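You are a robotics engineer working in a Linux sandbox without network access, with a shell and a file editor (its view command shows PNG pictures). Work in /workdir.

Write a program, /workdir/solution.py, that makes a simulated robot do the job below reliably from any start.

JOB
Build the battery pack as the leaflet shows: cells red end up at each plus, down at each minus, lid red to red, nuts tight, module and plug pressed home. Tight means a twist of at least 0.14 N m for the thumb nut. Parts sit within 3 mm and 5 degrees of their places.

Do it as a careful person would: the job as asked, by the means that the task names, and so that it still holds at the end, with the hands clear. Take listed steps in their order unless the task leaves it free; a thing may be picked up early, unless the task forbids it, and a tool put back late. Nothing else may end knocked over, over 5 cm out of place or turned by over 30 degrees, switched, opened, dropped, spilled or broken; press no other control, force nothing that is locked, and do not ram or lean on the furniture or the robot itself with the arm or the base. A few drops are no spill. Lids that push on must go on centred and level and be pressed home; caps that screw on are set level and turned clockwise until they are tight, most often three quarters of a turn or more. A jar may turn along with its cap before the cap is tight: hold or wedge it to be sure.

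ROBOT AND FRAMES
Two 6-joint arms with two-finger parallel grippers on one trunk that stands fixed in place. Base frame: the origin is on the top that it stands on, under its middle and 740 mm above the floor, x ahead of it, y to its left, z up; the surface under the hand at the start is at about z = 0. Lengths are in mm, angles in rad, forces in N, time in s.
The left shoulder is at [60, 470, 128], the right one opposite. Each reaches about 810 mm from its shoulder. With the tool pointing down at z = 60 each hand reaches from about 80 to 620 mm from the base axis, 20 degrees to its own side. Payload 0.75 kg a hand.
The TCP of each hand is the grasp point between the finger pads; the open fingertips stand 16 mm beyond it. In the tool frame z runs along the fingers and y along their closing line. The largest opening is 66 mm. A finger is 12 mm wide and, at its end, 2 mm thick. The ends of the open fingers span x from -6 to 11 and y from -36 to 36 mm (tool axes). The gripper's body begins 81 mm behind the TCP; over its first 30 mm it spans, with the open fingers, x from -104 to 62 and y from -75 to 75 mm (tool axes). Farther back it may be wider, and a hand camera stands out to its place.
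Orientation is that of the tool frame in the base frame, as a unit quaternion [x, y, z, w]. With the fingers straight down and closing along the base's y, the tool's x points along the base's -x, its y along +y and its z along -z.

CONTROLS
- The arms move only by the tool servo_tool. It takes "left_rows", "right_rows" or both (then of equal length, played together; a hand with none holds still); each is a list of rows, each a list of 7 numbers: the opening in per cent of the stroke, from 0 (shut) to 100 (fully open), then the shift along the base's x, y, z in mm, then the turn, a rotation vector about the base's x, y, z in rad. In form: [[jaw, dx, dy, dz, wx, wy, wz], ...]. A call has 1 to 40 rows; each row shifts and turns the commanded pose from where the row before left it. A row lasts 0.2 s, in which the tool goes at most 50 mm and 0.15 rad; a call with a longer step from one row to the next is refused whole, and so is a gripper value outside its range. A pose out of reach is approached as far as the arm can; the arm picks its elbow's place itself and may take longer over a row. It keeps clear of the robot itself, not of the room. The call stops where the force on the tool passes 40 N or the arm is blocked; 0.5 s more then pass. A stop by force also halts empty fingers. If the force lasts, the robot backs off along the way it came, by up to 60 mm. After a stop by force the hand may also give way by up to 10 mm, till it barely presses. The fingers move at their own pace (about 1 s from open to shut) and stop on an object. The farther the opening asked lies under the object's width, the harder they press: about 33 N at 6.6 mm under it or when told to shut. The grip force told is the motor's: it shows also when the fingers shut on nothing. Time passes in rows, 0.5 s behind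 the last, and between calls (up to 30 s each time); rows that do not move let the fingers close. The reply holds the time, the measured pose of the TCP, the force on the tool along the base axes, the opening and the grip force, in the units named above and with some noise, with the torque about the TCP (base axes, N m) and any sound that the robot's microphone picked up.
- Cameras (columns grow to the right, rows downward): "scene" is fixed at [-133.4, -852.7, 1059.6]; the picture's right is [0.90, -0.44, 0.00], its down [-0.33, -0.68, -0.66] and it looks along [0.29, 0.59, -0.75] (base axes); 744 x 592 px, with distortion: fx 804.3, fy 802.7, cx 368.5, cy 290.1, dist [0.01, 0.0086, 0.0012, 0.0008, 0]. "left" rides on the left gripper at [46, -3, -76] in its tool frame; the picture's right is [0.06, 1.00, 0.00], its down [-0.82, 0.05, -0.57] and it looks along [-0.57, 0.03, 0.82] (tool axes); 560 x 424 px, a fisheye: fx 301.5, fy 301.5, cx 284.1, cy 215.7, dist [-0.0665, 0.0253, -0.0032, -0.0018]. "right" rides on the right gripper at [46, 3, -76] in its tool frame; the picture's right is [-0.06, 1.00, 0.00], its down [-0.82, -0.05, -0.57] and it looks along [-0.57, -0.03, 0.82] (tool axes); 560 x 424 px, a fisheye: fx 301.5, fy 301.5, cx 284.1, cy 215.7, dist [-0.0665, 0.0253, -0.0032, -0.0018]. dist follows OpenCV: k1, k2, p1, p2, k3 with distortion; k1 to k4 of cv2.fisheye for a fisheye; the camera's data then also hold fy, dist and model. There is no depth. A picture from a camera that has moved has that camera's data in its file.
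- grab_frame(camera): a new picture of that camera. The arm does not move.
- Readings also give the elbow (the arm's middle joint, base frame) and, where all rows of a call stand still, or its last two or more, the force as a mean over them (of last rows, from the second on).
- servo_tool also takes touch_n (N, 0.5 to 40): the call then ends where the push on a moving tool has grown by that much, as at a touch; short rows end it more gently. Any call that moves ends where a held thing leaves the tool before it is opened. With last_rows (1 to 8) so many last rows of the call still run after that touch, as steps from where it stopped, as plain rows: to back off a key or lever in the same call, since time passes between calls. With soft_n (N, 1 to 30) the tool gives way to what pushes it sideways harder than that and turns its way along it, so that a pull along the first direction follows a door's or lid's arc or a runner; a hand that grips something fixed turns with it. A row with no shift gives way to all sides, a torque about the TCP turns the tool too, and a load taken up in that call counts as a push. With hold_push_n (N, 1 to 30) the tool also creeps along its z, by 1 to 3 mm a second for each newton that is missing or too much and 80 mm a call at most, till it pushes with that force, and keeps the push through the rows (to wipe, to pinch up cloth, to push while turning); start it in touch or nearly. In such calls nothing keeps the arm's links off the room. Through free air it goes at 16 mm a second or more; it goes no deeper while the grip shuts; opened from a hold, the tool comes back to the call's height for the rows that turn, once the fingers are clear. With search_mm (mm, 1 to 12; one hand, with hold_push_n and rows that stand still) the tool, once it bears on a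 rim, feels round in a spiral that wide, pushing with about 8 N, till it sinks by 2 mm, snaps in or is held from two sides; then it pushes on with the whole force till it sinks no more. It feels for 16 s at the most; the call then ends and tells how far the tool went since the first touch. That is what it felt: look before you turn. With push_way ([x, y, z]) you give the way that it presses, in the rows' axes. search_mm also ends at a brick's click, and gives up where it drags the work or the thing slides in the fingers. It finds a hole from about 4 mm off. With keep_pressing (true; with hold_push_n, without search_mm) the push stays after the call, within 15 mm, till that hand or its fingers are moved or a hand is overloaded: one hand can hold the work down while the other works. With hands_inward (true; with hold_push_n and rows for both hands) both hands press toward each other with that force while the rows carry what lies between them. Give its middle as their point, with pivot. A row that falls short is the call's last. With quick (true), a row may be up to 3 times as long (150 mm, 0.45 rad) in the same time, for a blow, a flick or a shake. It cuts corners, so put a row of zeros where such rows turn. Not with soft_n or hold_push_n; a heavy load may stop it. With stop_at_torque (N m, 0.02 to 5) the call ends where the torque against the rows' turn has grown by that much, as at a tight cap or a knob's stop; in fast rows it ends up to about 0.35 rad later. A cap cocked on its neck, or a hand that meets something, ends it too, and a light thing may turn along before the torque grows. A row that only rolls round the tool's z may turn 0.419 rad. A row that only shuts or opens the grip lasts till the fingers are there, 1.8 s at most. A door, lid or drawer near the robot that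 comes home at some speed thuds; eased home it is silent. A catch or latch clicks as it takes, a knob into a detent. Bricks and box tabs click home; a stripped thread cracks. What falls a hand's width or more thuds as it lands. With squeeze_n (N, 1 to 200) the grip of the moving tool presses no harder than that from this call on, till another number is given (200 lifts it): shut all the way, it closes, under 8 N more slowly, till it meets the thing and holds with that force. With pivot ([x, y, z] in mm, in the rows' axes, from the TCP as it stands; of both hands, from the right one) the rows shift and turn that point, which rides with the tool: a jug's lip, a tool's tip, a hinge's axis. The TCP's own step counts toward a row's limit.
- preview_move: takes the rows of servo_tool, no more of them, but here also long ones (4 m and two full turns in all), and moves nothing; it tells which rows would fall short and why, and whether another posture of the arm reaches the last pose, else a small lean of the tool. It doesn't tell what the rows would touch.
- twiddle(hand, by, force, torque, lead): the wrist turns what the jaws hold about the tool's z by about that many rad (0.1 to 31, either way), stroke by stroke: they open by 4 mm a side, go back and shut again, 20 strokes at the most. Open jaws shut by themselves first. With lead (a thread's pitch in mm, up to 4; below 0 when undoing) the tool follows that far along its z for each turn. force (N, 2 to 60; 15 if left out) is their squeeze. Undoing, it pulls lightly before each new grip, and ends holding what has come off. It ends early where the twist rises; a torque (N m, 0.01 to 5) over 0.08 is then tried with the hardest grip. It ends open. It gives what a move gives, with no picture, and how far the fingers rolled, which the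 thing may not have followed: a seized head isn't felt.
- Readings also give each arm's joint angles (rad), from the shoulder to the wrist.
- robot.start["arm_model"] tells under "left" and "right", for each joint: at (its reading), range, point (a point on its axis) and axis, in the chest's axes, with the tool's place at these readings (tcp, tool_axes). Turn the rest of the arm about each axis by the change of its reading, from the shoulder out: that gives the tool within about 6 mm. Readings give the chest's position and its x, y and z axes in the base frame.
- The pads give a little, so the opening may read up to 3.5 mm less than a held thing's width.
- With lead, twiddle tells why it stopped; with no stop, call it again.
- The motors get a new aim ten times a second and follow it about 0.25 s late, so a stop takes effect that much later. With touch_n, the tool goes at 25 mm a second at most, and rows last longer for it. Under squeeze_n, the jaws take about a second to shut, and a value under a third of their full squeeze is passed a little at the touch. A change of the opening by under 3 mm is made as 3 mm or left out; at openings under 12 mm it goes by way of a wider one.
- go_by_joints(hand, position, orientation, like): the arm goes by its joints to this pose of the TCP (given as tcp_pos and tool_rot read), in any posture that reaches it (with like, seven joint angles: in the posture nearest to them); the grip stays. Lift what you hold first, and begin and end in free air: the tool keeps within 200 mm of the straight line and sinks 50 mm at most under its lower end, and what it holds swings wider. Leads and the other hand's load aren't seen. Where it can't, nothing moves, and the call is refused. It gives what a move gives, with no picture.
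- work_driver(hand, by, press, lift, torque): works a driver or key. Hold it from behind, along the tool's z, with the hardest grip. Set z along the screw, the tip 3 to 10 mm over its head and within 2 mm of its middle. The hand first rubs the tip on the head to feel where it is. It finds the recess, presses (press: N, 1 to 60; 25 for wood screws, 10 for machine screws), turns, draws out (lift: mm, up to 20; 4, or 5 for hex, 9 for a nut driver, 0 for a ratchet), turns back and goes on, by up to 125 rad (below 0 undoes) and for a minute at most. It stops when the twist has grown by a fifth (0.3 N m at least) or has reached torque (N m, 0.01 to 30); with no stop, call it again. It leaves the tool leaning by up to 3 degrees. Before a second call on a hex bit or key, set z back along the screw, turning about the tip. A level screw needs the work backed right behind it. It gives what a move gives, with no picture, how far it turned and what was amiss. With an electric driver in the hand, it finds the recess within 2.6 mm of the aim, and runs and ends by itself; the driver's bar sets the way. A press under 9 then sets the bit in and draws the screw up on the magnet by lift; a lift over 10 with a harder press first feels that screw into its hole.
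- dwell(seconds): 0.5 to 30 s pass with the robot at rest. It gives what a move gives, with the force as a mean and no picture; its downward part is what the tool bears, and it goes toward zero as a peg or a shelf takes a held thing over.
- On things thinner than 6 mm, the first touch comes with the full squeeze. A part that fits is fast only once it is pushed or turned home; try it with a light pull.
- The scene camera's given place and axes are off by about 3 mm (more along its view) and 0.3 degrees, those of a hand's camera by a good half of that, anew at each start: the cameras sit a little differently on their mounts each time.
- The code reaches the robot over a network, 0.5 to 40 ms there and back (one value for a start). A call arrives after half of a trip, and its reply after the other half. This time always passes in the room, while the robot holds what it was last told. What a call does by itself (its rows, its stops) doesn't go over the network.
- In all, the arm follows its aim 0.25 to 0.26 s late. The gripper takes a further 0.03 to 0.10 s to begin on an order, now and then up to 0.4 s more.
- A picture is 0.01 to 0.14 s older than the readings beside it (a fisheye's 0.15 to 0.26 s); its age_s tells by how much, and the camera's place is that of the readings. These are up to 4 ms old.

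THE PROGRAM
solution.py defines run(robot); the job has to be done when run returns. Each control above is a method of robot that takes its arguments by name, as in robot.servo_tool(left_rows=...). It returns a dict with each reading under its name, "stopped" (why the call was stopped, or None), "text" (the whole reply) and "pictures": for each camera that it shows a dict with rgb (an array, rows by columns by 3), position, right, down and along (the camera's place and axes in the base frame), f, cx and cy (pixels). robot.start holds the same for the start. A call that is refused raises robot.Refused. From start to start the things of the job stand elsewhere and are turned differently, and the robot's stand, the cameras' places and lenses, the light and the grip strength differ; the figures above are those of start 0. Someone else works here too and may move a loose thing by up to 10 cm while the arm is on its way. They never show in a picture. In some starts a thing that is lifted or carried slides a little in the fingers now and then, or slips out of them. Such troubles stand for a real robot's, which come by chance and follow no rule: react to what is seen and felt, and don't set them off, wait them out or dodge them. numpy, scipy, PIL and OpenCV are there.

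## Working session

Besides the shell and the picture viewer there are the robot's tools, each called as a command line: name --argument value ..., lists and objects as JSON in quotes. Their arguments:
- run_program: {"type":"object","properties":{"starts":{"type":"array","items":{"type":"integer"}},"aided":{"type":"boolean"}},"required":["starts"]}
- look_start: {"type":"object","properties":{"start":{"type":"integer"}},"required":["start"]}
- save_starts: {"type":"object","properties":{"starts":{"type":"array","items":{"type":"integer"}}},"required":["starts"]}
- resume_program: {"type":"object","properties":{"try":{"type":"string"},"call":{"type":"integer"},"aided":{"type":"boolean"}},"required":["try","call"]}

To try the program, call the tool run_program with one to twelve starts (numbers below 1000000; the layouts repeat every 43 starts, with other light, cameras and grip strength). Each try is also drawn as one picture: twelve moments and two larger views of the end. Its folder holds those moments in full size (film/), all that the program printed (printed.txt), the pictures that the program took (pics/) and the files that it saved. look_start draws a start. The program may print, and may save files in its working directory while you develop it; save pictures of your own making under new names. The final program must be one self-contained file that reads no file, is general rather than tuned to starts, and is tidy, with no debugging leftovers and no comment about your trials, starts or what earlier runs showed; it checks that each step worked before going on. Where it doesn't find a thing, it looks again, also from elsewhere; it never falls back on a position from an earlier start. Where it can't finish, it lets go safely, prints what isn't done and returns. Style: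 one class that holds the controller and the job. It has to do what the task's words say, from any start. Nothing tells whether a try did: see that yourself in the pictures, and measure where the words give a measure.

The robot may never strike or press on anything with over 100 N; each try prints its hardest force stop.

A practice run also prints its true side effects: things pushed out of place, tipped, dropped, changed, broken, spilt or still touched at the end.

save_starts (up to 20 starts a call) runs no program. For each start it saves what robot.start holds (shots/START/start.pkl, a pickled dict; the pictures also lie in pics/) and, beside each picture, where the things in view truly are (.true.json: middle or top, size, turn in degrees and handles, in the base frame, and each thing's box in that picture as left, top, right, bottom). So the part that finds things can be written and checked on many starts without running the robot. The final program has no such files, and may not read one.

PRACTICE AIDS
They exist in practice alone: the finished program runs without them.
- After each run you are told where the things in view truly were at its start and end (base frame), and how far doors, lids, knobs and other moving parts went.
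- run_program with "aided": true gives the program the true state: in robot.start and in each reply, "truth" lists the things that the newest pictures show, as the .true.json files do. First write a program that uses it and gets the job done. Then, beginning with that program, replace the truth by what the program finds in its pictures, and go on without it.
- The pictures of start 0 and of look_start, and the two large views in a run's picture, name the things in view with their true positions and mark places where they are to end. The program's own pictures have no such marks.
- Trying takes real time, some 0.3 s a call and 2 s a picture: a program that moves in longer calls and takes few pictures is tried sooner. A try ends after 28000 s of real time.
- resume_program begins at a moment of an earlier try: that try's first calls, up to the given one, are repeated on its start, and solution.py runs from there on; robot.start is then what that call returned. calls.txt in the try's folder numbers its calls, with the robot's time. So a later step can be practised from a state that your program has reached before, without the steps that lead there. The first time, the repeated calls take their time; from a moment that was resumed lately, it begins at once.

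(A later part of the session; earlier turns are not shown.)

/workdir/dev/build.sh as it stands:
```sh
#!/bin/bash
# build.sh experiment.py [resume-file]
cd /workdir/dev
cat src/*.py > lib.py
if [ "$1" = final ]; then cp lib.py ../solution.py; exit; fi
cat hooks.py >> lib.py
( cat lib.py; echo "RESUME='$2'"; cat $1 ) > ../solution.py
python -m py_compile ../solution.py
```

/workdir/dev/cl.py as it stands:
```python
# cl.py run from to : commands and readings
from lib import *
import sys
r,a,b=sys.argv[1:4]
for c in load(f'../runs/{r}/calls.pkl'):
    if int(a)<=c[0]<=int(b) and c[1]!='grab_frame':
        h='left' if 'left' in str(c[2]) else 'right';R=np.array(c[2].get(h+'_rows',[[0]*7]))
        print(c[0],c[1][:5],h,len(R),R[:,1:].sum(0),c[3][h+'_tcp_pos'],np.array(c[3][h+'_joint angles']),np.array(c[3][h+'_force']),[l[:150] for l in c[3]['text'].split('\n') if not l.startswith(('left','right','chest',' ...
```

```bash
cd /workdir/dev; cat src/70_skills*
```

```text
    # ------------------------------------------------------------ taking and putting

    def holds(self, hand, width):
        return -4.5 < hand.opening - width < 2

    def watch(self, hand):
        """Looks at the held part, which may have slid in the fingers."""
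        part, view = hand.held, self.picture(hand)
        if not self.holds(hand, hand.leg.grasp.width):
            raise Setback(f"the {part.kind} has slipped out of the fingers")
        before = self.snapshot()
        for slide in (0.15, 1.5, 5, 12):
            self.restore(before)
            spread = adjoint(inverse(part.local)) @ np.diag([1, 0.05, 1, 0.002, 0.025, 0.002]) * slide
            spread[5] *= part.kind not in ("cell", "nut")
            self.covariance[part.slot, part.slot] += spread @ spread.T
            self.refine(view)
            if self.seen(view, part) and part.match > hand.match * (0.85 if slide < 1 else 0.7 if slide < 10 else 0):
                hand.match = part.match
                return view
        self.restore(before)
        raise Setback(f"the {part.kind} sits askew in the fingers")

    def centre(self, hand, point, place, within):
        """Nudges a point of the tool till it is this near to a place along the table; gives the distance that is left."""
        for _ in range(4):
            miss = apply(self.where(hand), point) - place
            if length(miss[:2]) < within and abs(miss[2]) < 1.5:
                break
            self.nudge(hand, point, place)
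        return length(apply(self.where(hand), point) - place)

    def grip(self, hand, part, grasp, equal):
        """Comes down on a part with open fingers, looking on the way, and shuts them."""
        def tool(height=0.0):
            return raised(self.where(part) @ equal @ grasp.tool, height)

        self.set_jaw(hand, grasp.opening)
        heights = (55, 45, 35)
        self.travel(hand, tool(heights[np.argmax(self.room(hand, np.array([*map(tool, heights)])) > 0)]))
        self.confirm(self.look(hand), part)
        self.glide(hand, tool(25))
        self.confirm(self.look(hand), part)
        self.glide(hand, tool(8))
        self.nudge(hand, 10 * Z, apply(tool(), 10 * Z))
        if self.centre(hand, 10 * Z, apply(tool(), 10 * Z), 1.5) > 5:
            raise Setback(f"the fingers don't get round the {part.kind}")
        self.set_jaw(hand, 0)
        if not self.holds(hand, grasp.width):
            self.set_jaw(hand, grasp.opening)
            self.lose(part)
            raise Setback(f"the fingers missed the {part.kind}")

    def take(self, leg):
        hand, part = leg.hand, leg.part
        hand.leg = leg
        part.tried.append((hand, leg.grasp))
        self.grip(hand, part, leg.grasp, leg.first)
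        lift, local = 75 if part.parent else 40, inverse(self.where(hand)) @ self.where(part) @ leg.first
        local[1, 3] -= apply(local, apply(leg.grasp.tool, 0 * Z))[1]
        self.assign(part, hand, self.where(hand) @ local, (0.7, 0.02, 0.7, 0.02))
        hand.held, hand.match = part, 0.5
        self.glide(hand, raised(self.where(hand), lift))
        self.watch(hand)

    def target(self, leg, height=0.0, aside=0 * X):
        return pose(aside + height * Z) @ self.where(leg.seat.parent) @ leg.seat.local @ leg.last

    def misfit(self, leg):
        """How far the part's corners are from where they belong: along the table, and in height."""
        corners = corners_of(leg.part.shape)
        miss = apply(self.where(leg.part), corners) - apply(self.target(leg), corners)
        return length(miss[:, :2].mean(0)), abs(miss[:, 2]).max()

    def look_at_seat(self, leg):
        for bearer in self.lineage(leg.seat.parent)[:1]:
            self.loosen(bearer, 0.5, 0.005)
        self.confirm(self.watch(leg.hand), leg.seat.parent)

    def put(self, leg):
        """Lines the held part up over its seat and lowers it; where it catches, it is tried again a little aside."""
        hand, part, seat = leg.hand, leg.part, leg.seat
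        hand.leg, fit = leg, seat.parent and dict(nut=self.thread, module=self.press, plug=self.press).get(part.kind)
        sides = (30, -30) if seat.parent and part.shape.radius > 60 else (0,)
        hovers = np.array([self.target(leg, seat.hover) @ pose(side * Y) @ inverse(part.local) for side in sides])
        self.travel(hand, hovers[self.room(hand, hovers).argmax()])
        self.look_at_seat(leg)
        tip = -CELL_HALF * self.target(leg)[2, :3] * (part.kind == "cell" and bool(seat.parent))
        for ahead, across in np.multiply(ASIDE, 0.2 if fit else 1):
            self.glide(hand, self.target(leg, seat.entry + 9) @ inverse(part.local))
            self.look_at_seat(leg)
            way = unit(np.cross(self.where(hand)[:3, 1], Z))
            aside = ahead * way + across * np.cross(Z, way)
            if seat.parent:
                self.glide(hand, self.target(leg, seat.entry + 5, aside) @ inverse(part.local), 20)
                self.centre(hand, apply(part.local, tip), apply(self.target(leg, seat.entry + 3, aside), tip), 0.8)
            if fit(leg, aside) if fit else self.lower(leg, tip, aside):
                return
        raise Setback(f"the {part.kind} doesn't go into its place")

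    def lower(self, leg, tip, aside):
        """Lowers the held part's tip in stages, each with a second, harder push if need be; tells if it has arrived."""
        hand, point = leg.hand, apply(leg.part.local, tip)
        for height in np.linspace(leg.seat.entry + 3, -2, 2 + int(leg.seat.entry / 8))[1:]:
            place, aside = apply(self.target(leg, height, aside), tip), 0 * X
            for _ in range(2):
                self.nudge(hand, point, place, free=False)
                if (apply(self.where(hand), point) - place)[2] < 3 - min(height, 0):
                    break
            else:
                return False
        self.look_at_seat(leg)
        return self.misfit(leg)[1] < 3.5

    def push(self, hand, point, force):
        self.send(hand, np.linspace(hand.command, self.pushing(hand, hand.joints, point, force), 4)[[1, 2, 3, 3, 3]])

    def touch_down(self, leg, aside):
        """Brings the held part onto its seat's rim in short steps, in which the joints' play can't lead it astray."""
        hand, point = leg.hand, leg.part.local[:3, 3]
        self.centre(hand, point, self.target(leg, leg.seat.entry + 1, aside)[:3, 3], 0.6)
        self.nudge(hand, point, self.target(leg, leg.seat.entry - 1.5, aside)[:3, 3], free=False)
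        self.push(hand, point, 7)
        self.look_at_seat(leg)

    def thread(self, leg, aside):
        """Sets the held nut on its stud; tells if the thread has caught it, which draws it onto the stud's axis.

        A picture tells little of depth, so the nut is taken to be where its line of sight meets the stud's height.
        """
        self.touch_down(leg, aside)
        nut, eye = self.where(leg.part), self.where(leg.hand) @ leg.hand.mount
        miss, sight = (nut - self.target(leg))[:3, 3], (nut - eye)[:3, 3]
        return length(miss - sight * miss[2] / sight[2]) < 1 and abs(miss[2]) < 3 and length(nut[:2, 2]) < 0.05

    def press(self, leg, aside):
        """Sets the held part into its socket's mouth and pushes ever harder till it snaps; tells if it is home."""
        hand, point, snaps = leg.hand, leg.part.local[:3, 3], self.snaps
        self.touch_down(leg, aside)
        if self.snaps == snaps and self.misfit(leg)[0] > 1.4:
            return False
        for force in (15, 20, 25, 30, 36, 42):
            if self.snaps == snaps and hand.force[2] < 28:
                self.push(hand, point, force)
        self.push(hand, point, 15)
        self.push(hand, point, 0)
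        if self.snaps == snaps:
            self.look_at_seat(leg)
        return self.snaps > snaps or self.misfit(leg)[1] < 1.5

    def let_go(self, leg):
        hand, part, seat = leg.hand, leg.part, leg.seat
        where = self.where(seat.parent) @ seat.local
        if seat.parent is None:
            now = self.where(part) @ inverse(leg.last)
            where = pose((*now[:2, 3], where[2, 3]), turn(untwist(now @ inverse(where))[5] * Z) @ where[:3, :3])
        self.assign(part, seat.parent, where, (0.8, 0.01, 1.5, 0.02) if seat.parent else (2, 0.05, 0.05, 0.001), seat)
        hand.held, part.tried, seat.turned = None, [], 0.0
        self.set_jaw(hand, leg.grasp.opening)

    def release(self, leg):
        """Eases the arm, opens the fingers, draws back and sees whether the part stays in its seat."""
        hand = leg.hand
        self.nudge(hand, 10 * Z, apply(self.where(hand), 10 * Z), free=False)
        self.let_go(leg)
        self.glide(hand, raised(self.where(hand), 40))
        self.confirm(self.look(hand), leg.part)

    # ------------------------------------------------------------ tightening

    def over_nut(self, hand, nut, roll, height=0.0):
        """The posture in which a hand turns a nut, with its last joint at this angle."""
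        return np.r_[self.joints_for(hand, raised(self.where(nut) @ TURNING_GRASP.tool, height))[:5], roll]

    def roll_range(self, hand, nut):
        """The longest stretch of the last joint over which the hand keeps clear while it turns a nut."""
        rolls, balls = np.arange(-2.6, 2.61, 0.2), hand_balls(TURNING_GRASP.opening)
        body = balls[balls[:, 2] < -20]
        centres = np.array([apply(self.tool_at(hand, self.over_nut(hand, nut, roll)), body[:, :3]) for roll in rolls])
        gap = self.clearance(None, centres, body[:, 3], [nut])
        clear = np.r_[False, gap >= min(12, np.percentile(gap, 70)), False]
        starts, ends = np.flatnonzero(np.diff(clear)).reshape(-1, 2).T
        longest = (ends - starts).argmax()
        return rolls[starts[longest]], rolls[ends[longest] - 1]

    def roll(self, hand, joints, angle, pace, push):
        """Turns the last joint on from this posture while pushing down; gives the twist that the wrist then bears."""
        aim, count = self.pushing(hand, np.r_[joints[:5], hand.joints[5]], 0 * Z, push), int(np.ceil(angle / pace))
        aim[5] = hand.command[5]
        self.send(hand, aim + np.outer(np.arange(count + 3).clip(0, count) * angle / count, np.eye(6)[5]))
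        return -hand.torque @ self.where(hand)[:3, 2]

    def regrip(self, hand, nut, roll):
        """Opens the fingers, turns the hand back, centres it on the nut and shuts the fingers again."""
        self.set_jaw(hand, TURNING_GRASP.opening)
        self.drive(hand, [self.over_nut(hand, nut, roll)], 400)
        self.loosen(self.cradle, 1, 0.01)
        self.loosen(nut, 0.05, 0, 0.5)
        self.confirm(self.look(hand), nut)
        self.centre(hand, 10 * Z, apply(self.where(nut) @ TURNING_GRASP.tool, 10 * Z), 1.0)
        self.set_jaw(hand, 0)
        if not self.holds(hand, TURNING_GRASP.width):
            raise Setback("the fingers missed the nut")

    def pull(self, hand, seat, high, idle):
        """Turns on in short steps till the twist is ample or the fingers slip; gives the greatest twist beyond idle."""
        posture, width, twists = hand.joints, hand.opening, np.zeros(1)
        while hand.joints[5] < high and hand.opening > width - 1.2 and max(twists) < AMPLE and sum(twists > SNUG) < 4:
            seat.turned += 0.2
            twists = np.r_[twists, self.roll(hand, posture, 0.2, 0.1, 3) - idle]
        return max(twists)

    def tighten(self, nut):
        """Runs a nut down in long strokes, feels for its seat in short ones, and pulls it tight with fresh grips."""
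        costs = self.grasp_costs(nut, [self.where(nut)], [TURNING_GRASP])[0]
        if np.isinf(costs.min()):
            raise Setback("can't reach a nut from above")
        hand, seat, idle, pulls = self.hands[costs.argmin()], nut.seat, [0.06], np.zeros(0)
        low, high = self.roll_range(hand, nut)
        self.set_jaw(hand, TURNING_GRASP.opening)
        self.travel(hand, self.tool_at(hand, self.over_nut(hand, nut, low, 35)))
        self.confirm(self.look(hand), nut)
        self.glide(hand, self.tool_at(hand, self.over_nut(hand, nut, low)))
        while sum(pulls > TIGHT) < 2 and sum(pulls > SNUG) < 6:
            if seat.turned > 2 * RUN_DOWN or len(pulls) > 15:
                raise Impasse("a thumb nut doesn't get tight")
            self.regrip(hand, nut, self.random.uniform(low, low + 0.4))
            if seat.turned < RUN_DOWN - 0.5:
                angle = min(high - hand.joints[5], RUN_DOWN - seat.turned)
                idle.append(self.roll(hand, hand.joints, angle, 0.3, 3))
                seat.turned += angle
            else:
                pulls = np.r_[pulls, self.pull(hand, seat, high, min(np.median(idle), 0.08))]
        self.set_jaw(hand, TURNING_GRASP.opening)
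        self.glide(hand, raised(self.where(hand), 35))
        self.confirm(self.look(hand), nut)
        if max(pulls) < TIGHT:
            raise Setback("the fingers slip before the nut is tight")

    # ------------------------------------------------------------ the job

    def choose(self, step):
        """The easiest next leg for a step, among the loose parts of its kind that point the right way best."""
        loose = [part for part in self.known(step.kind) if all(part.seat is not other.seat for other in self.steps)]
        loose = [part for part in loose if part.parent in self.hands] or loose
        upright = [round(self.where(part)[2, 2] * step.seat.local[2, 2]) for part in loose]
        loose = [part for part, value in zip(loose, upright) if value == max(upright)]
        for part in (self.cradle, *[self.lineage(part)[0] for part in loose]):
            if part.rough and part.parent is None:
                self.inspect(part)
                return None
        leg = min((self.plan(part, step.seat, relays=False) for part in loose), key=lambda leg: leg.cost)
        if leg.cost > 2.5:
            leg = min((self.plan(part, step.seat) for part in loose), key=lambda leg: leg.cost)
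        if np.isinf(leg.cost):
            raise Setback(f"no way to bring the {step.kind} to its place")
        return leg

    def seated(self, step):
        return next((part for part in self.parts if part.seat is step.seat), None)

    def undone(self):
        return [step for step in self.steps if step.tight is False or not self.seated(step)]

    def advance(self):
        """Does the next piece of work, or looks the finished pack over."""
        self.find_missing()
        step = next(iter(self.undone()), None)
        if step is None:
            self.look_over()
        elif self.seated(step):
            self.tighten(self.seated(step))
            step.tight = True
        elif leg := self.choose(step):
            if not leg.hand.held:
                self.take(leg)
            self.put(leg)
            self.release(leg)
        return step is None

    def look_over(self):
        if view := self.view_of(self.outline(self.lid)):
            self.loosen(self.cradle, 1, 0.01)
            self.refine(view)
            for part in self.parts[self.parts.index(self.lid):]:
                self.confirm(view, part)

    def recover(self):
        """After a setback: a part that has reached its seat is let go, empty fingers open, and low hands rise."""
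        for hand in self.hands:
            if hand.held and not self.holds(hand, hand.leg.grasp.width):
                self.lose(hand.held)
                hand.held = None
            if hand.held and hand.leg.seat.parent in self.known() and max(self.misfit(hand.leg)) < 3:
                self.let_go(hand.leg)
            if not hand.held and hand.jaw == 0:
                self.set_jaw(hand, hand.opening + 12)
            if self.where(hand)[2, 3] < 150:
                self.glide(hand, raised(self.where(hand), 40), free=False)
            self.get_in_step(hand)

    def put_aside(self, hand):
        """Lowers the held part, however it sits in the fingers, onto a free spot of the table and lets go of it."""
        part, balls = hand.held, self.carried_balls(hand)
        lowest = np.r_[self.where(part)[:2, 3], (apply(self.where(hand), balls[:, :3])[:, 2] - balls[:, 3]).min()]
        tools = np.array([pose((*seat.local[:2, 3], 0), turn(self.random.uniform(-1, 1) * Z)) @ pose(-lowest)
                          for seat in self.resting_seats(part)]).reshape(-1, 4, 4) @ self.where(hand)
        room = np.minimum(self.room(hand, tools), self.room(hand, raised(tools, 40)))
        if room.max() < 5:
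            raise Setback(f"no room to lay the {part.kind} down")
        self.travel(hand, raised(tools[room.argmax()], 40))
        self.glide(hand, raised(tools[room.argmax()], -2), 30, free=False)
        self.set_jaw(hand, hand.opening + 16)
        self.lose(part)
        hand.held = None
        self.glide(hand, raised(self.where(hand), 50))

    def empty_hands(self):
        for hand in self.hands:
            if hand.held:
                self.put_aside(hand)

    def persist(self, action):
        """Carries out an action and tries it again after each setback, now and then from the start with empty hands."""
        for failures in range(9):
            try:
                if failures:
                    self.recover()
                if failures in (3, 6):
                    self.empty_hands()
                return action()
            except (Setback, self.robot.Refused) as setback:
                print("Setback:", setback)
        raise Impasse("too many setbacks in a row")

    def withdraw(self):
        self.recover()
        self.empty_hands()
        for hand in self.hands:
            self.park(hand)

    def build(self):
        try:
            self.persist(self.take_stock)
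            if not any(self.persist(self.advance) for _ in range(90)):
                raise Impasse("the work makes no headway")
        except Impasse as impasse:
            print("Can't go on:", impasse)
        try:
            self.persist(self.withdraw)
        except Impasse:
            print("Not done: clear the hands")
        for step in self.undone():
            print("Not done:", step.name)


def run(robot):
    PackBuilder(robot).build()
```

```bash
cd /workdir/dev; cat hooks.py; cat y1.py; cat chk.py; cat sm.py
```

```text
# ================= development hooks
import pickle, time, sys, os, traceback
np.set_printoptions(precision=2, suppress=True, linewidth=200)
TRUE_KIND={'cell cradle':'cradle','teal cell':'cell','yellow cell spacer':'spacer','contact lid':'lid','thumb nut':'nut','blue protection module':'module','orange link plug':'plug','cell stand':'stand'}
class Tap:
    def __init__(s,robot): s.r=robot; s.start=robot.start; s.Refused=robot.Refused; s.n=0; s.log=[]; s.truth=robot.start.get('truth'); s.f=open('log.txt','w'); s.t0=time.time()
    def say(s,*a):
        print(s.n,*a,file=s.f,flush=True)
    def __getattr__(s,name):
        def f(**k):
            r=getattr(s.r,name)(**k); s.n+=1; s.last=r
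            if r.get('truth'): s.truth=r['truth']
            s.log.append((s.n,name,k,{a:b for a,b in r.items() if a!='pictures'}))
            if r.get('stopped') or 'heard' in r.get('text','') or name not in('servo_tool','grab_frame'):
                s.say('!',name,[l for l in r['text'].split('\n') if not l.startswith(('left','right','chest','clock','stop'))],r.get('stopped'))
            return r
        return f
def true_pose(t):
    k=TRUE_KIND[t['name']];R=turn([0,0,np.radians(t['yaw'])])@turn([np.radians(t['tilt']),0,0]);c=np.array(t['centre'],float)
    if k=='cell': c[2]=np.mean(t['foot_top_z']);return pose(c,R)
    if k=='plug': return pose(c-R[:,2]*16,R)
    return pose([c[0],c[1],t['foot_top_z'][0]],R)
def traced(name,show):
    def f(s,*a,**k):
        r=getattr(PackBuilder,name)(s,*a,**k);t=show(s,r,*a)
        if t is not None: s.say(' ',name,*t)
        return r
    return f
def pn(s,p): return '%s%d'%(p.kind[:2],s.parts.index(p))
def vs_truth(s,p):
    c=apply(s.where(p),p.shape.middle);t=[np.array(t['centre'])-c for t in s.robot.truth or [] if TRUE_KIND.get(t['name'])==p.kind]
    return min(t,key=length).round(0) if t else None
def state(s,h): return ['F',h.force.round(0),'w',h.opening]
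def nudged(s,r,h,point,place,*a): return [(apply(s.where(h),point)-place).round(1),*state(s,h)]
class Dev(PackBuilder):
    def say(s,*a): s.robot.say(*a)
    def dump(s):
        return pickle.dumps(({k:v for k,v in s.__dict__.items() if k!='robot' and not callable(v)},s.robot.n))
    def keep(s,tag):
        open(f'ck_{s.robot.n}.pkl','wb').write(s.dump());s.say('== checkpoint',tag)
    def picture(s,hand):
        v=super().picture(hand);open(f'pre_{s.robot.n}.pkl','wb').write(s.dump());return v
    def refine(s,view):
        t=time.time();c=view.camera.copy();super().refine(view);d=untwist(inverse(c)@view.camera)
        s.say('   fit',view.hand.name[0],'%.1fmm %.2fdeg'%(length(d[:3]),np.degrees(length(d[3:]))),' '.join('%s:%.2f'%(pn(s,p),p.match) for p in s.known() if p.match),'%.1fs'%(time.time()-t))
        open(f'post_{s.robot.n}.pkl','wb').write(s.dump())
    def advance(s):
        s.keep(s.undone()[0].name if s.undone() else 'end');return super().advance()
    def persist(s,action):
        def f():
            try: return action()
            except (Setback,s.robot.Refused) as e: s.say('SETBACK',e);SB.append(e);raise
            except Impasse as e: s.say('SETBACK Impasse',e);raise
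        return super().persist(f)
    find_in_seat=traced('find_in_seat',lambda s,r,v,p:[pn(s,p)] if r else None)
    spot=traced('spot',lambda s,r,v,p:[v.hand.name[0],pn(s,p),r,'%.2f'%SCORE[0],*([s.where(p)[:3,3].round(0),vs_truth(s,p)] if r else [])])
    count_cells=traced('count_cells',lambda s,r,v:[[(pn(s,c),int(round(c.local[2,2]))) for c in s.known('cell') if c.parent is s.stand]])
    seen=traced('seen',lambda s,r,v,p:[pn(s,p),'%.2f %.2f %d'%(p.match or 0,*agreement(v,s.scene(),s.known().index(p))),*([] if r else ['NOT' if r is False else 'hidden',vs_truth(s,p)])])
    choose=traced('choose',lambda s,l,st:l and [pn(s,l.part),l.hand.name,l.grasp.tool[2,2].round(2),'%.2f'%l.cost,'direct' if l.seat is st.seat else l.seat.local[:3,3]])
    nudge=traced('nudge',nudged)
    set_jaw=traced('set_jaw',lambda s,r,h,o:state(s,h) if o==0 else None)
    release=traced('release',lambda s,r,l:[pn(s,l.part),untwist(inverse(l.seat.local)@l.part.local)*[1,1,1,57,57,57]])
    roll=traced('roll',lambda s,r,h,j,a,*x:['%.2f T %.2f'%(a,r),*state(s,h),[(t['centre'][2],t['yaw']) for t in s.robot.truth or [] if 'nut' in t['name'] and t['centre'][2]>50]])
    press=traced('press',lambda s,r,l,a:[r,np.round(s.misfit(l),1),s.snaps])
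    thread=traced('thread',lambda s,r,l,a:[r,'lower True' if r else '',np.round(s.misfit(l),1)])
    pull=traced('pull',lambda s,r,*a:['%.2f'%r])
    lower=traced('lower',lambda s,r,l,*a:[r,np.round(s.misfit(l),1)])
    find_leaflet=traced('find_leaflet',lambda s,r,v:[apply(s.fixtures[-1][1],(0,0,149)).round(),np.degrees(untwist(s.fixtures[-1][1]@inverse(LEAFLET_LEAN))[5]).round(),[(t['centre'],t['yaw']) for t in s.robot.start.get('truth',[]) if 'leaf' in t['name']],s.cradle.local is not None and vs_truth(s,s.cradle)])
    def learn_play(s,h,*a):
        b=h.bias;super().learn_play(h,*a);d=length((chain(h.joints+h.bias)[-1]-chain(h.joints)[-1])[:3,3])
        if d>12: s.say('   bias %.0f'%d,h.bias,h.play*1000)
    def pushing(s,h,j,point,force):
        if force>7 or force==0: s.say('   push',force,apply(s.where(h),point),*state(s,h))
        return super().pushing(h,j,point,force)
SB=[];real_print=print
def print(*a,**k):
    if not a or str(a[0])!='Setback:': real_print(*a,**k)
SCORE=[0];_detect=detect
def detect(*a):
    r=_detect(*a);SCORE[0]=r[0];return r
class Loader(pickle.Unpickler):
    def find_class(s,m,n): return Record if n=='Record' else super().find_class(m,n)
def load(f): return Loader(open(f,'rb')).load()
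def revive(f):
    b=Dev.__new__(Dev);d,n=load(f);b.__dict__.update(d)
    for p in b.parts: p.shape=SHAPES[p.kind];p.tried=getattr(p,'tried',[])
    for h in b.hands:
        pass
    return b,n
def run(robot):
    import __main__
    sys.modules.setdefault(Record.__module__,__main__)
    if not hasattr(sys.modules[Record.__module__],'Record'): sys.modules[Record.__module__].Record=Record
    tap=Tap(robot)
    try:
        if RESUME:
            b,tap.n=revive(RESUME);b.robot=tap;tap.last=robot.start
            if type(robot).__name__=='Fake': robot.T={h.name:pose(h.shoulder)@chain(h.joints)[-1] for h in b.hands}
        else: b=Dev(tap)
        experiment(b)
    except Exception:
        tap.say(traceback.format_exc());print(traceback.format_exc()[-70:])
    pickle.dump(tap.log,open('calls.pkl','wb'));print(len(SB),'setbacks; real %.0f s'%(time.time()-tap.t0))
def experiment(b):
    if RESUME: b.take_stock=lambda:None
    b.build()
# chk.py run : end state from the aided truth
from lib import *
import glob,sys
for r in sorted(glob.glob(f'../runs/{sys.argv[1]}*'),key=lambda d:int(d.split('start')[1])):
    L=load(r+'/calls.pkl');TT=[c[3]['truth'] for c in L if c[3].get('truth')];got={};worst={}
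    cr0=[t for T in TT for t in T if 'cradle' in t['name']][0]
    for T in TT:
        cr=[t for t in T if 'cradle' in t['name']]
        if not cr: continue
        cr=cr[0];W=inverse(pose((*cr['centre'][:2],0),turn(np.radians(cr['yaw'])*Z)))
        for t in T:
            k=TRUE_KIND.get(t['name']);p=apply(W,t['centre']);dy=(t['yaw']-cr['yaw']+180)%360-180
            if k=='cell' and abs(p[1])<5 and p[2]<46 and abs(p[0])<60: i=abs(SOCKETS-p[0]).argmin();got['c%d'%i]=(length(p-(SOCKETS[i],0,42.3)),abs(t['tilt']-180*(i%2)))
            elif k=='nut' and p[2]>80: got['n%d'%(p[0]>0)]=(length(p-(np.sign(p[0])*79.1,0,93)),t['tilt'])
            elif k in('spacer','lid','module','plug'):
                g=dict(spacer=(0,0,69),lid=(0,0,84),module=(-22,0,95.3),plug=(36,0,102))[k];got[k]=(length(p-g),max(t['tilt'],abs(dy) if k in('lid','module') else min(abs(dy),180-abs(dy))))
    bad={k:v for k,v in got.items() if v[0]>2.5 or v[1]>3}
    tw=[float(l.split()[2]) for l in open(r+'/log.txt') if l.split()[1:2]==['pull']]
    print(r[8:],len(got),'worst %.1f mm %d deg'%tuple(np.max(list(got.values()),0)),bad,'cradle moved %.0f mm %d deg'%(length(np.subtract(cr['centre'],cr0['centre'])),(cr['yaw']-cr0['yaw']+180)%360-180),[t for t in tw if t>.09],'Fmax %.0f'%max(length(np.array(c[3].get(h+'_force',[0]))) for c in L for h in SHOULDERS))
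# sm.py run-prefix : short summary of each start's log
import glob,re,sys
for d in sorted(glob.glob(f'/workdir/runs/{sys.argv[1]}*'),key=lambda d:int(d.split('start')[1])):
    out=[];step=''
    for l in open(d+'/log.txt'):
        n=l.split(' ')[0]
        if 'checkpoint' in l: step=re.sub(r'put a cell into socket |put on the |press in the |thumb |pull | tight again','',l.split('checkpoint ')[1].strip())
        elif 'SETBACK' in l: out.append(f'[{n} {step}] '+l.split('SETBACK ')[1].strip()[:110])
        elif 'heard' in l and not re.search(r"\['heard: snap'\]",l): out.append(f'[{n} {step}] '+re.search(r"heard[^']*",l)[0])
        elif re.match(r'\S*(Error|Impasse|Refused|NoWay)',l): out.append(l.strip()[:150])
    print(d.split('/')[-1],n,step,'|',' ; '.join(out[:int(sys.argv[2]) if len(sys.argv)>2 else 8]))
```

```bash
cd /workdir/dev; export OMP_NUM_THREADS=1; python cl.py ../runs/040_start80 425 470
```

```text
425 servo right 6 [-1.4  -3.37 -3.57  0.   -0.   -0.  ] [222.6, 74.8, 119.9] [ 1.29  0.6   0.    1.06 -0.02  1.22 -0.02] [ 0.3  2.5 -0.2] []
426 servo right 5 [-1.01 -1.92 -2.29  0.   -0.    0.  ] [221.2, 72.7, 111.4] [ 1.29  0.6   0.    1.09 -0.03  1.2  -0.02] [2.2 7.4 1.4] []
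427 servo right 5 [ 3.31  1.26  5.04 -0.    0.   -0.  ] [218.2, 71.0, 112.5] [ 1.29  0.6   0.    1.09 -0.02  1.22 -0.02] [-1.5 -1.8 -5.7] []
428 servo right 5 [ 6.63  1.05  0.84  0.    0.   -0.  ] [225.5, 73.4, 123.1] [ 1.28  0.6   0.    1.06 -0.02  1.23 -0.03] [-1.8 -5.1 -0.1] []
429 servo right 7 [-6.22 -1.85 -5.95  0.   -0.    0.  ] [225.0, 71.8, 114.0] [ 1.28  0.6   0.    1.09 -0.02  1.2  -0.02] [1.8 4.7 0.4] []
430 servo right 5 [-3.05  1.08 -0.49  0.   -0.    0.  ] [220.8, 72.9, 113.7] [ 1.29  0.6   0.    1.09 -0.02  1.2  -0.02] [ 0.7 -0.1 -0.9] []
431 servo right 4 [ 3.57  1.3  -0.4  -0.    0.    0.  ] [220.8, 73.0, 113.8] [ 1.29  0.6   0.    1.09 -0.02  1.2  -0.02] [ 0.   0.6 -0.4] []
432 servo right 4 [ 1.16 -0.16  0.19  0.   -0.   -0.  ] [221.5, 72.6, 113.7] [ 1.29  0.6   0.    1.09 -0.02  1.2  -0.02] [ 0.1  0.2 -0.2] []
433 servo right 4 [ 0.65  0.96 -2.   -0.   -0.   -0.  ] [222.0, 74.2, 116.2] [ 1.29  0.6   0.    1.08 -0.02  1.2  -0.02] [-2. -6. -1.] []
434 servo right 5 [ -3.15  -4.84 -10.4   -0.03   0.01  -0.  ] [222.5, 72.9, 112.8] [ 1.29  0.61  0.    1.08 -0.03  1.22 -0.02] [0.5 2.8 5.3] []
436 go_by left 1 [0 0 0 0 0 0] [310.4, 472.2, 238.7] [-0.01 -0.36  0.    1.91 -0.    1.59  0.  ] [0.8 0.1 0.9] []
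437 servo right 10 [ 2.14  2.87 51.24  0.02 -0.01 -0.01] [223.4, 73.2, 152.8] [ 1.29  0.61  0.    0.94 -0.03  1.35 -0.01] [-0.5 -4.  -2.3] []
438 go_by right 1 [0 0 0 0 0 0] [223.7, 74.5, 152.9] [ 1.29  0.61  0.    0.94 -0.03  1.35 -0.01] [0.7 3.  0.8] []
439 servo right 33 [  88.25 -545.08   73.78   -0.12    0.21   -1.31] [312.2, -469.9, 236.4] [ 0.   -0.35  0.    1.9   0.    1.59  0.01] [2.8 0.8 0.3] []
441 servo left 2 [0. 0. 0. 0. 0. 0.] [310.5, 472.2, 238.8] [-0.01 -0.36  0.    1.91 -0.    1.59  0.  ] [-0.7 -0.2 -1.4] []
442 servo left 29 [ -67.57 -477.17  -37.04   -0.01    0.01    0.32] [246.6, -3.1, 196.8] [ 1.2   0.59  0.    0.81 -0.01  1.76  1.52] [-2.   5.9 -1.8] []
444 servo left 29 [ 68.1  475.63  36.16   0.01  -0.01  -0.32] [314.7, 469.6, 238.3] [ 0.   -0.35  0.    1.89 -0.    1.59  0.01] [ 2.4 -0.2  1.8] []
445 servo right 33 [-92.58 546.77 -84.06   0.13  -0.21   1.35] [220.0, 72.6, 146.1] [ 1.29  0.59  0.    0.99 -0.02  1.31 -0.05] [-1.4 -5.6 -1.1] []
447 servo right 8 [ -2.41  -3.03 -28.46  -0.02   0.01  -0.01] [218.8, 72.0, 120.3] [ 1.29  0.61  0.    1.05 -0.01  1.25 -0.04] [0.4 0.4 1.2] []
449 servo right 6 [-0.6  -0.24  2.34  0.01 -0.01  0.01] [218.8, 71.0, 115.1] [ 1.29  0.61  0.    1.07 -0.02  1.24 -0.04] [1.3 4.2 0.4] []
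450 servo right 4 [-0.02  2.62  0.5  -0.   -0.    0.  ] [218.7, 71.0, 116.8] [ 1.29  0.61  0.    1.06 -0.02  1.25 -0.04] [-1.3 -4.5 -1.2] []
451 servo right 4 [-0.47  0.54 -2.34  0.   -0.   -0.  ] [217.9, 71.8, 117.0] [ 1.29  0.61  0.    1.06 -0.02  1.24 -0.04] [ 0.3 -2.6 -0.5] []
452 servo right 4 [ 2.32 -0.51 -2.78  0.   -0.   -0.  ] [218.2, 72.9, 117.4] [ 1.29  0.61  0.    1.06 -0.02  1.24 -0.04] [-0.3 -2.3  0.6] []
453 servo right 5 [-0.3  -2.26  0.23 -0.    0.   -0.  ] [218.1, 72.8, 115.4] [ 1.29  0.61  0.    1.07 -0.02  1.23 -0.04] [0.9 1.8 1.6] []
454 servo right 4 [ 0.16 -0.93  0.87 -0.   -0.   -0.  ] [218.9, 71.3, 112.3] [ 1.29  0.61  0.    1.07 -0.02  1.23 -0.04] [0.6 4.3 0.6] []
455 servo right 4 [-2.39  1.95  1.39  0.   -0.    0.  ] [217.8, 71.1, 112.1] [ 1.29  0.61  0.    1.08 -0.02  1.23 -0.04] [ 0.5 -0.5 -1.4] []
456 servo right 4 [ 2.74  1.51 -1.27 -0.    0.   -0.  ] [218.1, 71.8, 114.9] [ 1.29  0.61  0.    1.07 -0.02  1.24 -0.04] [-2.  -5.2 -0.8] []
457 servo right 5 [-2.11 -3.74 -9.57 -0.03  0.01 -0.  ] [217.7, 71.2, 112.3] [ 1.29  0.61  0.    1.07 -0.02  1.24 -0.04] [ 1.1  1.5 -0.8] []
459 servo right 6 [ 0.31  3.39 28.02  0.04 -0.01 -0.  ] [217.9, 71.8, 120.1] [ 1.29  0.61  0.    1.04 -0.02  1.26 -0.04] [ 0.4  3.3 -0.9] []
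461 servo right 5 [-1.   -0.69 -8.31 -0.01  0.    0.01] [217.2, 71.5, 117.4] [ 1.29  0.61  0.    1.06 -0.02  1.25 -0.04] [-0.1 -1.  -0.9] []
462 servo right 4 [-1.09  0.76 -4.32 -0.    0.   -0.  ] [217.1, 73.8, 118.0] [ 1.3   0.61  0.    1.06 -0.02  1.24 -0.04] [0.6 2.9 0.3] []
463 servo right 5 [ 1.21 -3.03  1.84 -0.    0.   -0.  ] [216.6, 71.8, 115.5] [ 1.3   0.61  0.    1.06 -0.02  1.24 -0.04] [0.6 1.7 0. ] []
464 servo right 5 [ 0.44  0.18 -4.78  0.   -0.   -0.  ] [217.2, 71.2, 111.7] [ 1.29  0.61  0.    1.08 -0.02  1.23 -0.04] [ 1.7  2.9 -1.9] []
465 servo right 5 [ -1.84  -3.16 -13.75  -0.03   0.01  -0.  ] [217.2, 71.1, 111.7] [ 1.29  0.6   0.    1.09 -0.02  1.22 -0.04] [1.5 4.3 4.4] []
467 servo right 3 [ 1.9   3.02 10.69 -0.    0.    0.  ] [213.9, 70.1, 112.8] [ 1.3   0.62  0.    1.04 -0.02  1.27 -0.04] [-1.6 -4.9 -1.2] []
468 servo right 2 [0. 0. 0. 0. 0. 0.] [213.5, 70.4, 112.9] [ 1.3   0.62  0.    1.04 -0.02  1.27 -0.04] [-0.7 -3.4  0.1] []
469 servo right 10 [-4.43 -1.32 41.22  0.01  0.   -0.  ] [213.0, 68.0, 150.5] [ 1.3   0.6   0.    0.95 -0.02  1.39 -0.04] [-0.5 -2.6 -1.1] []
```

```bash
cd /workdir/dev; ./build.sh y1.py
```

```text
(no output)
```

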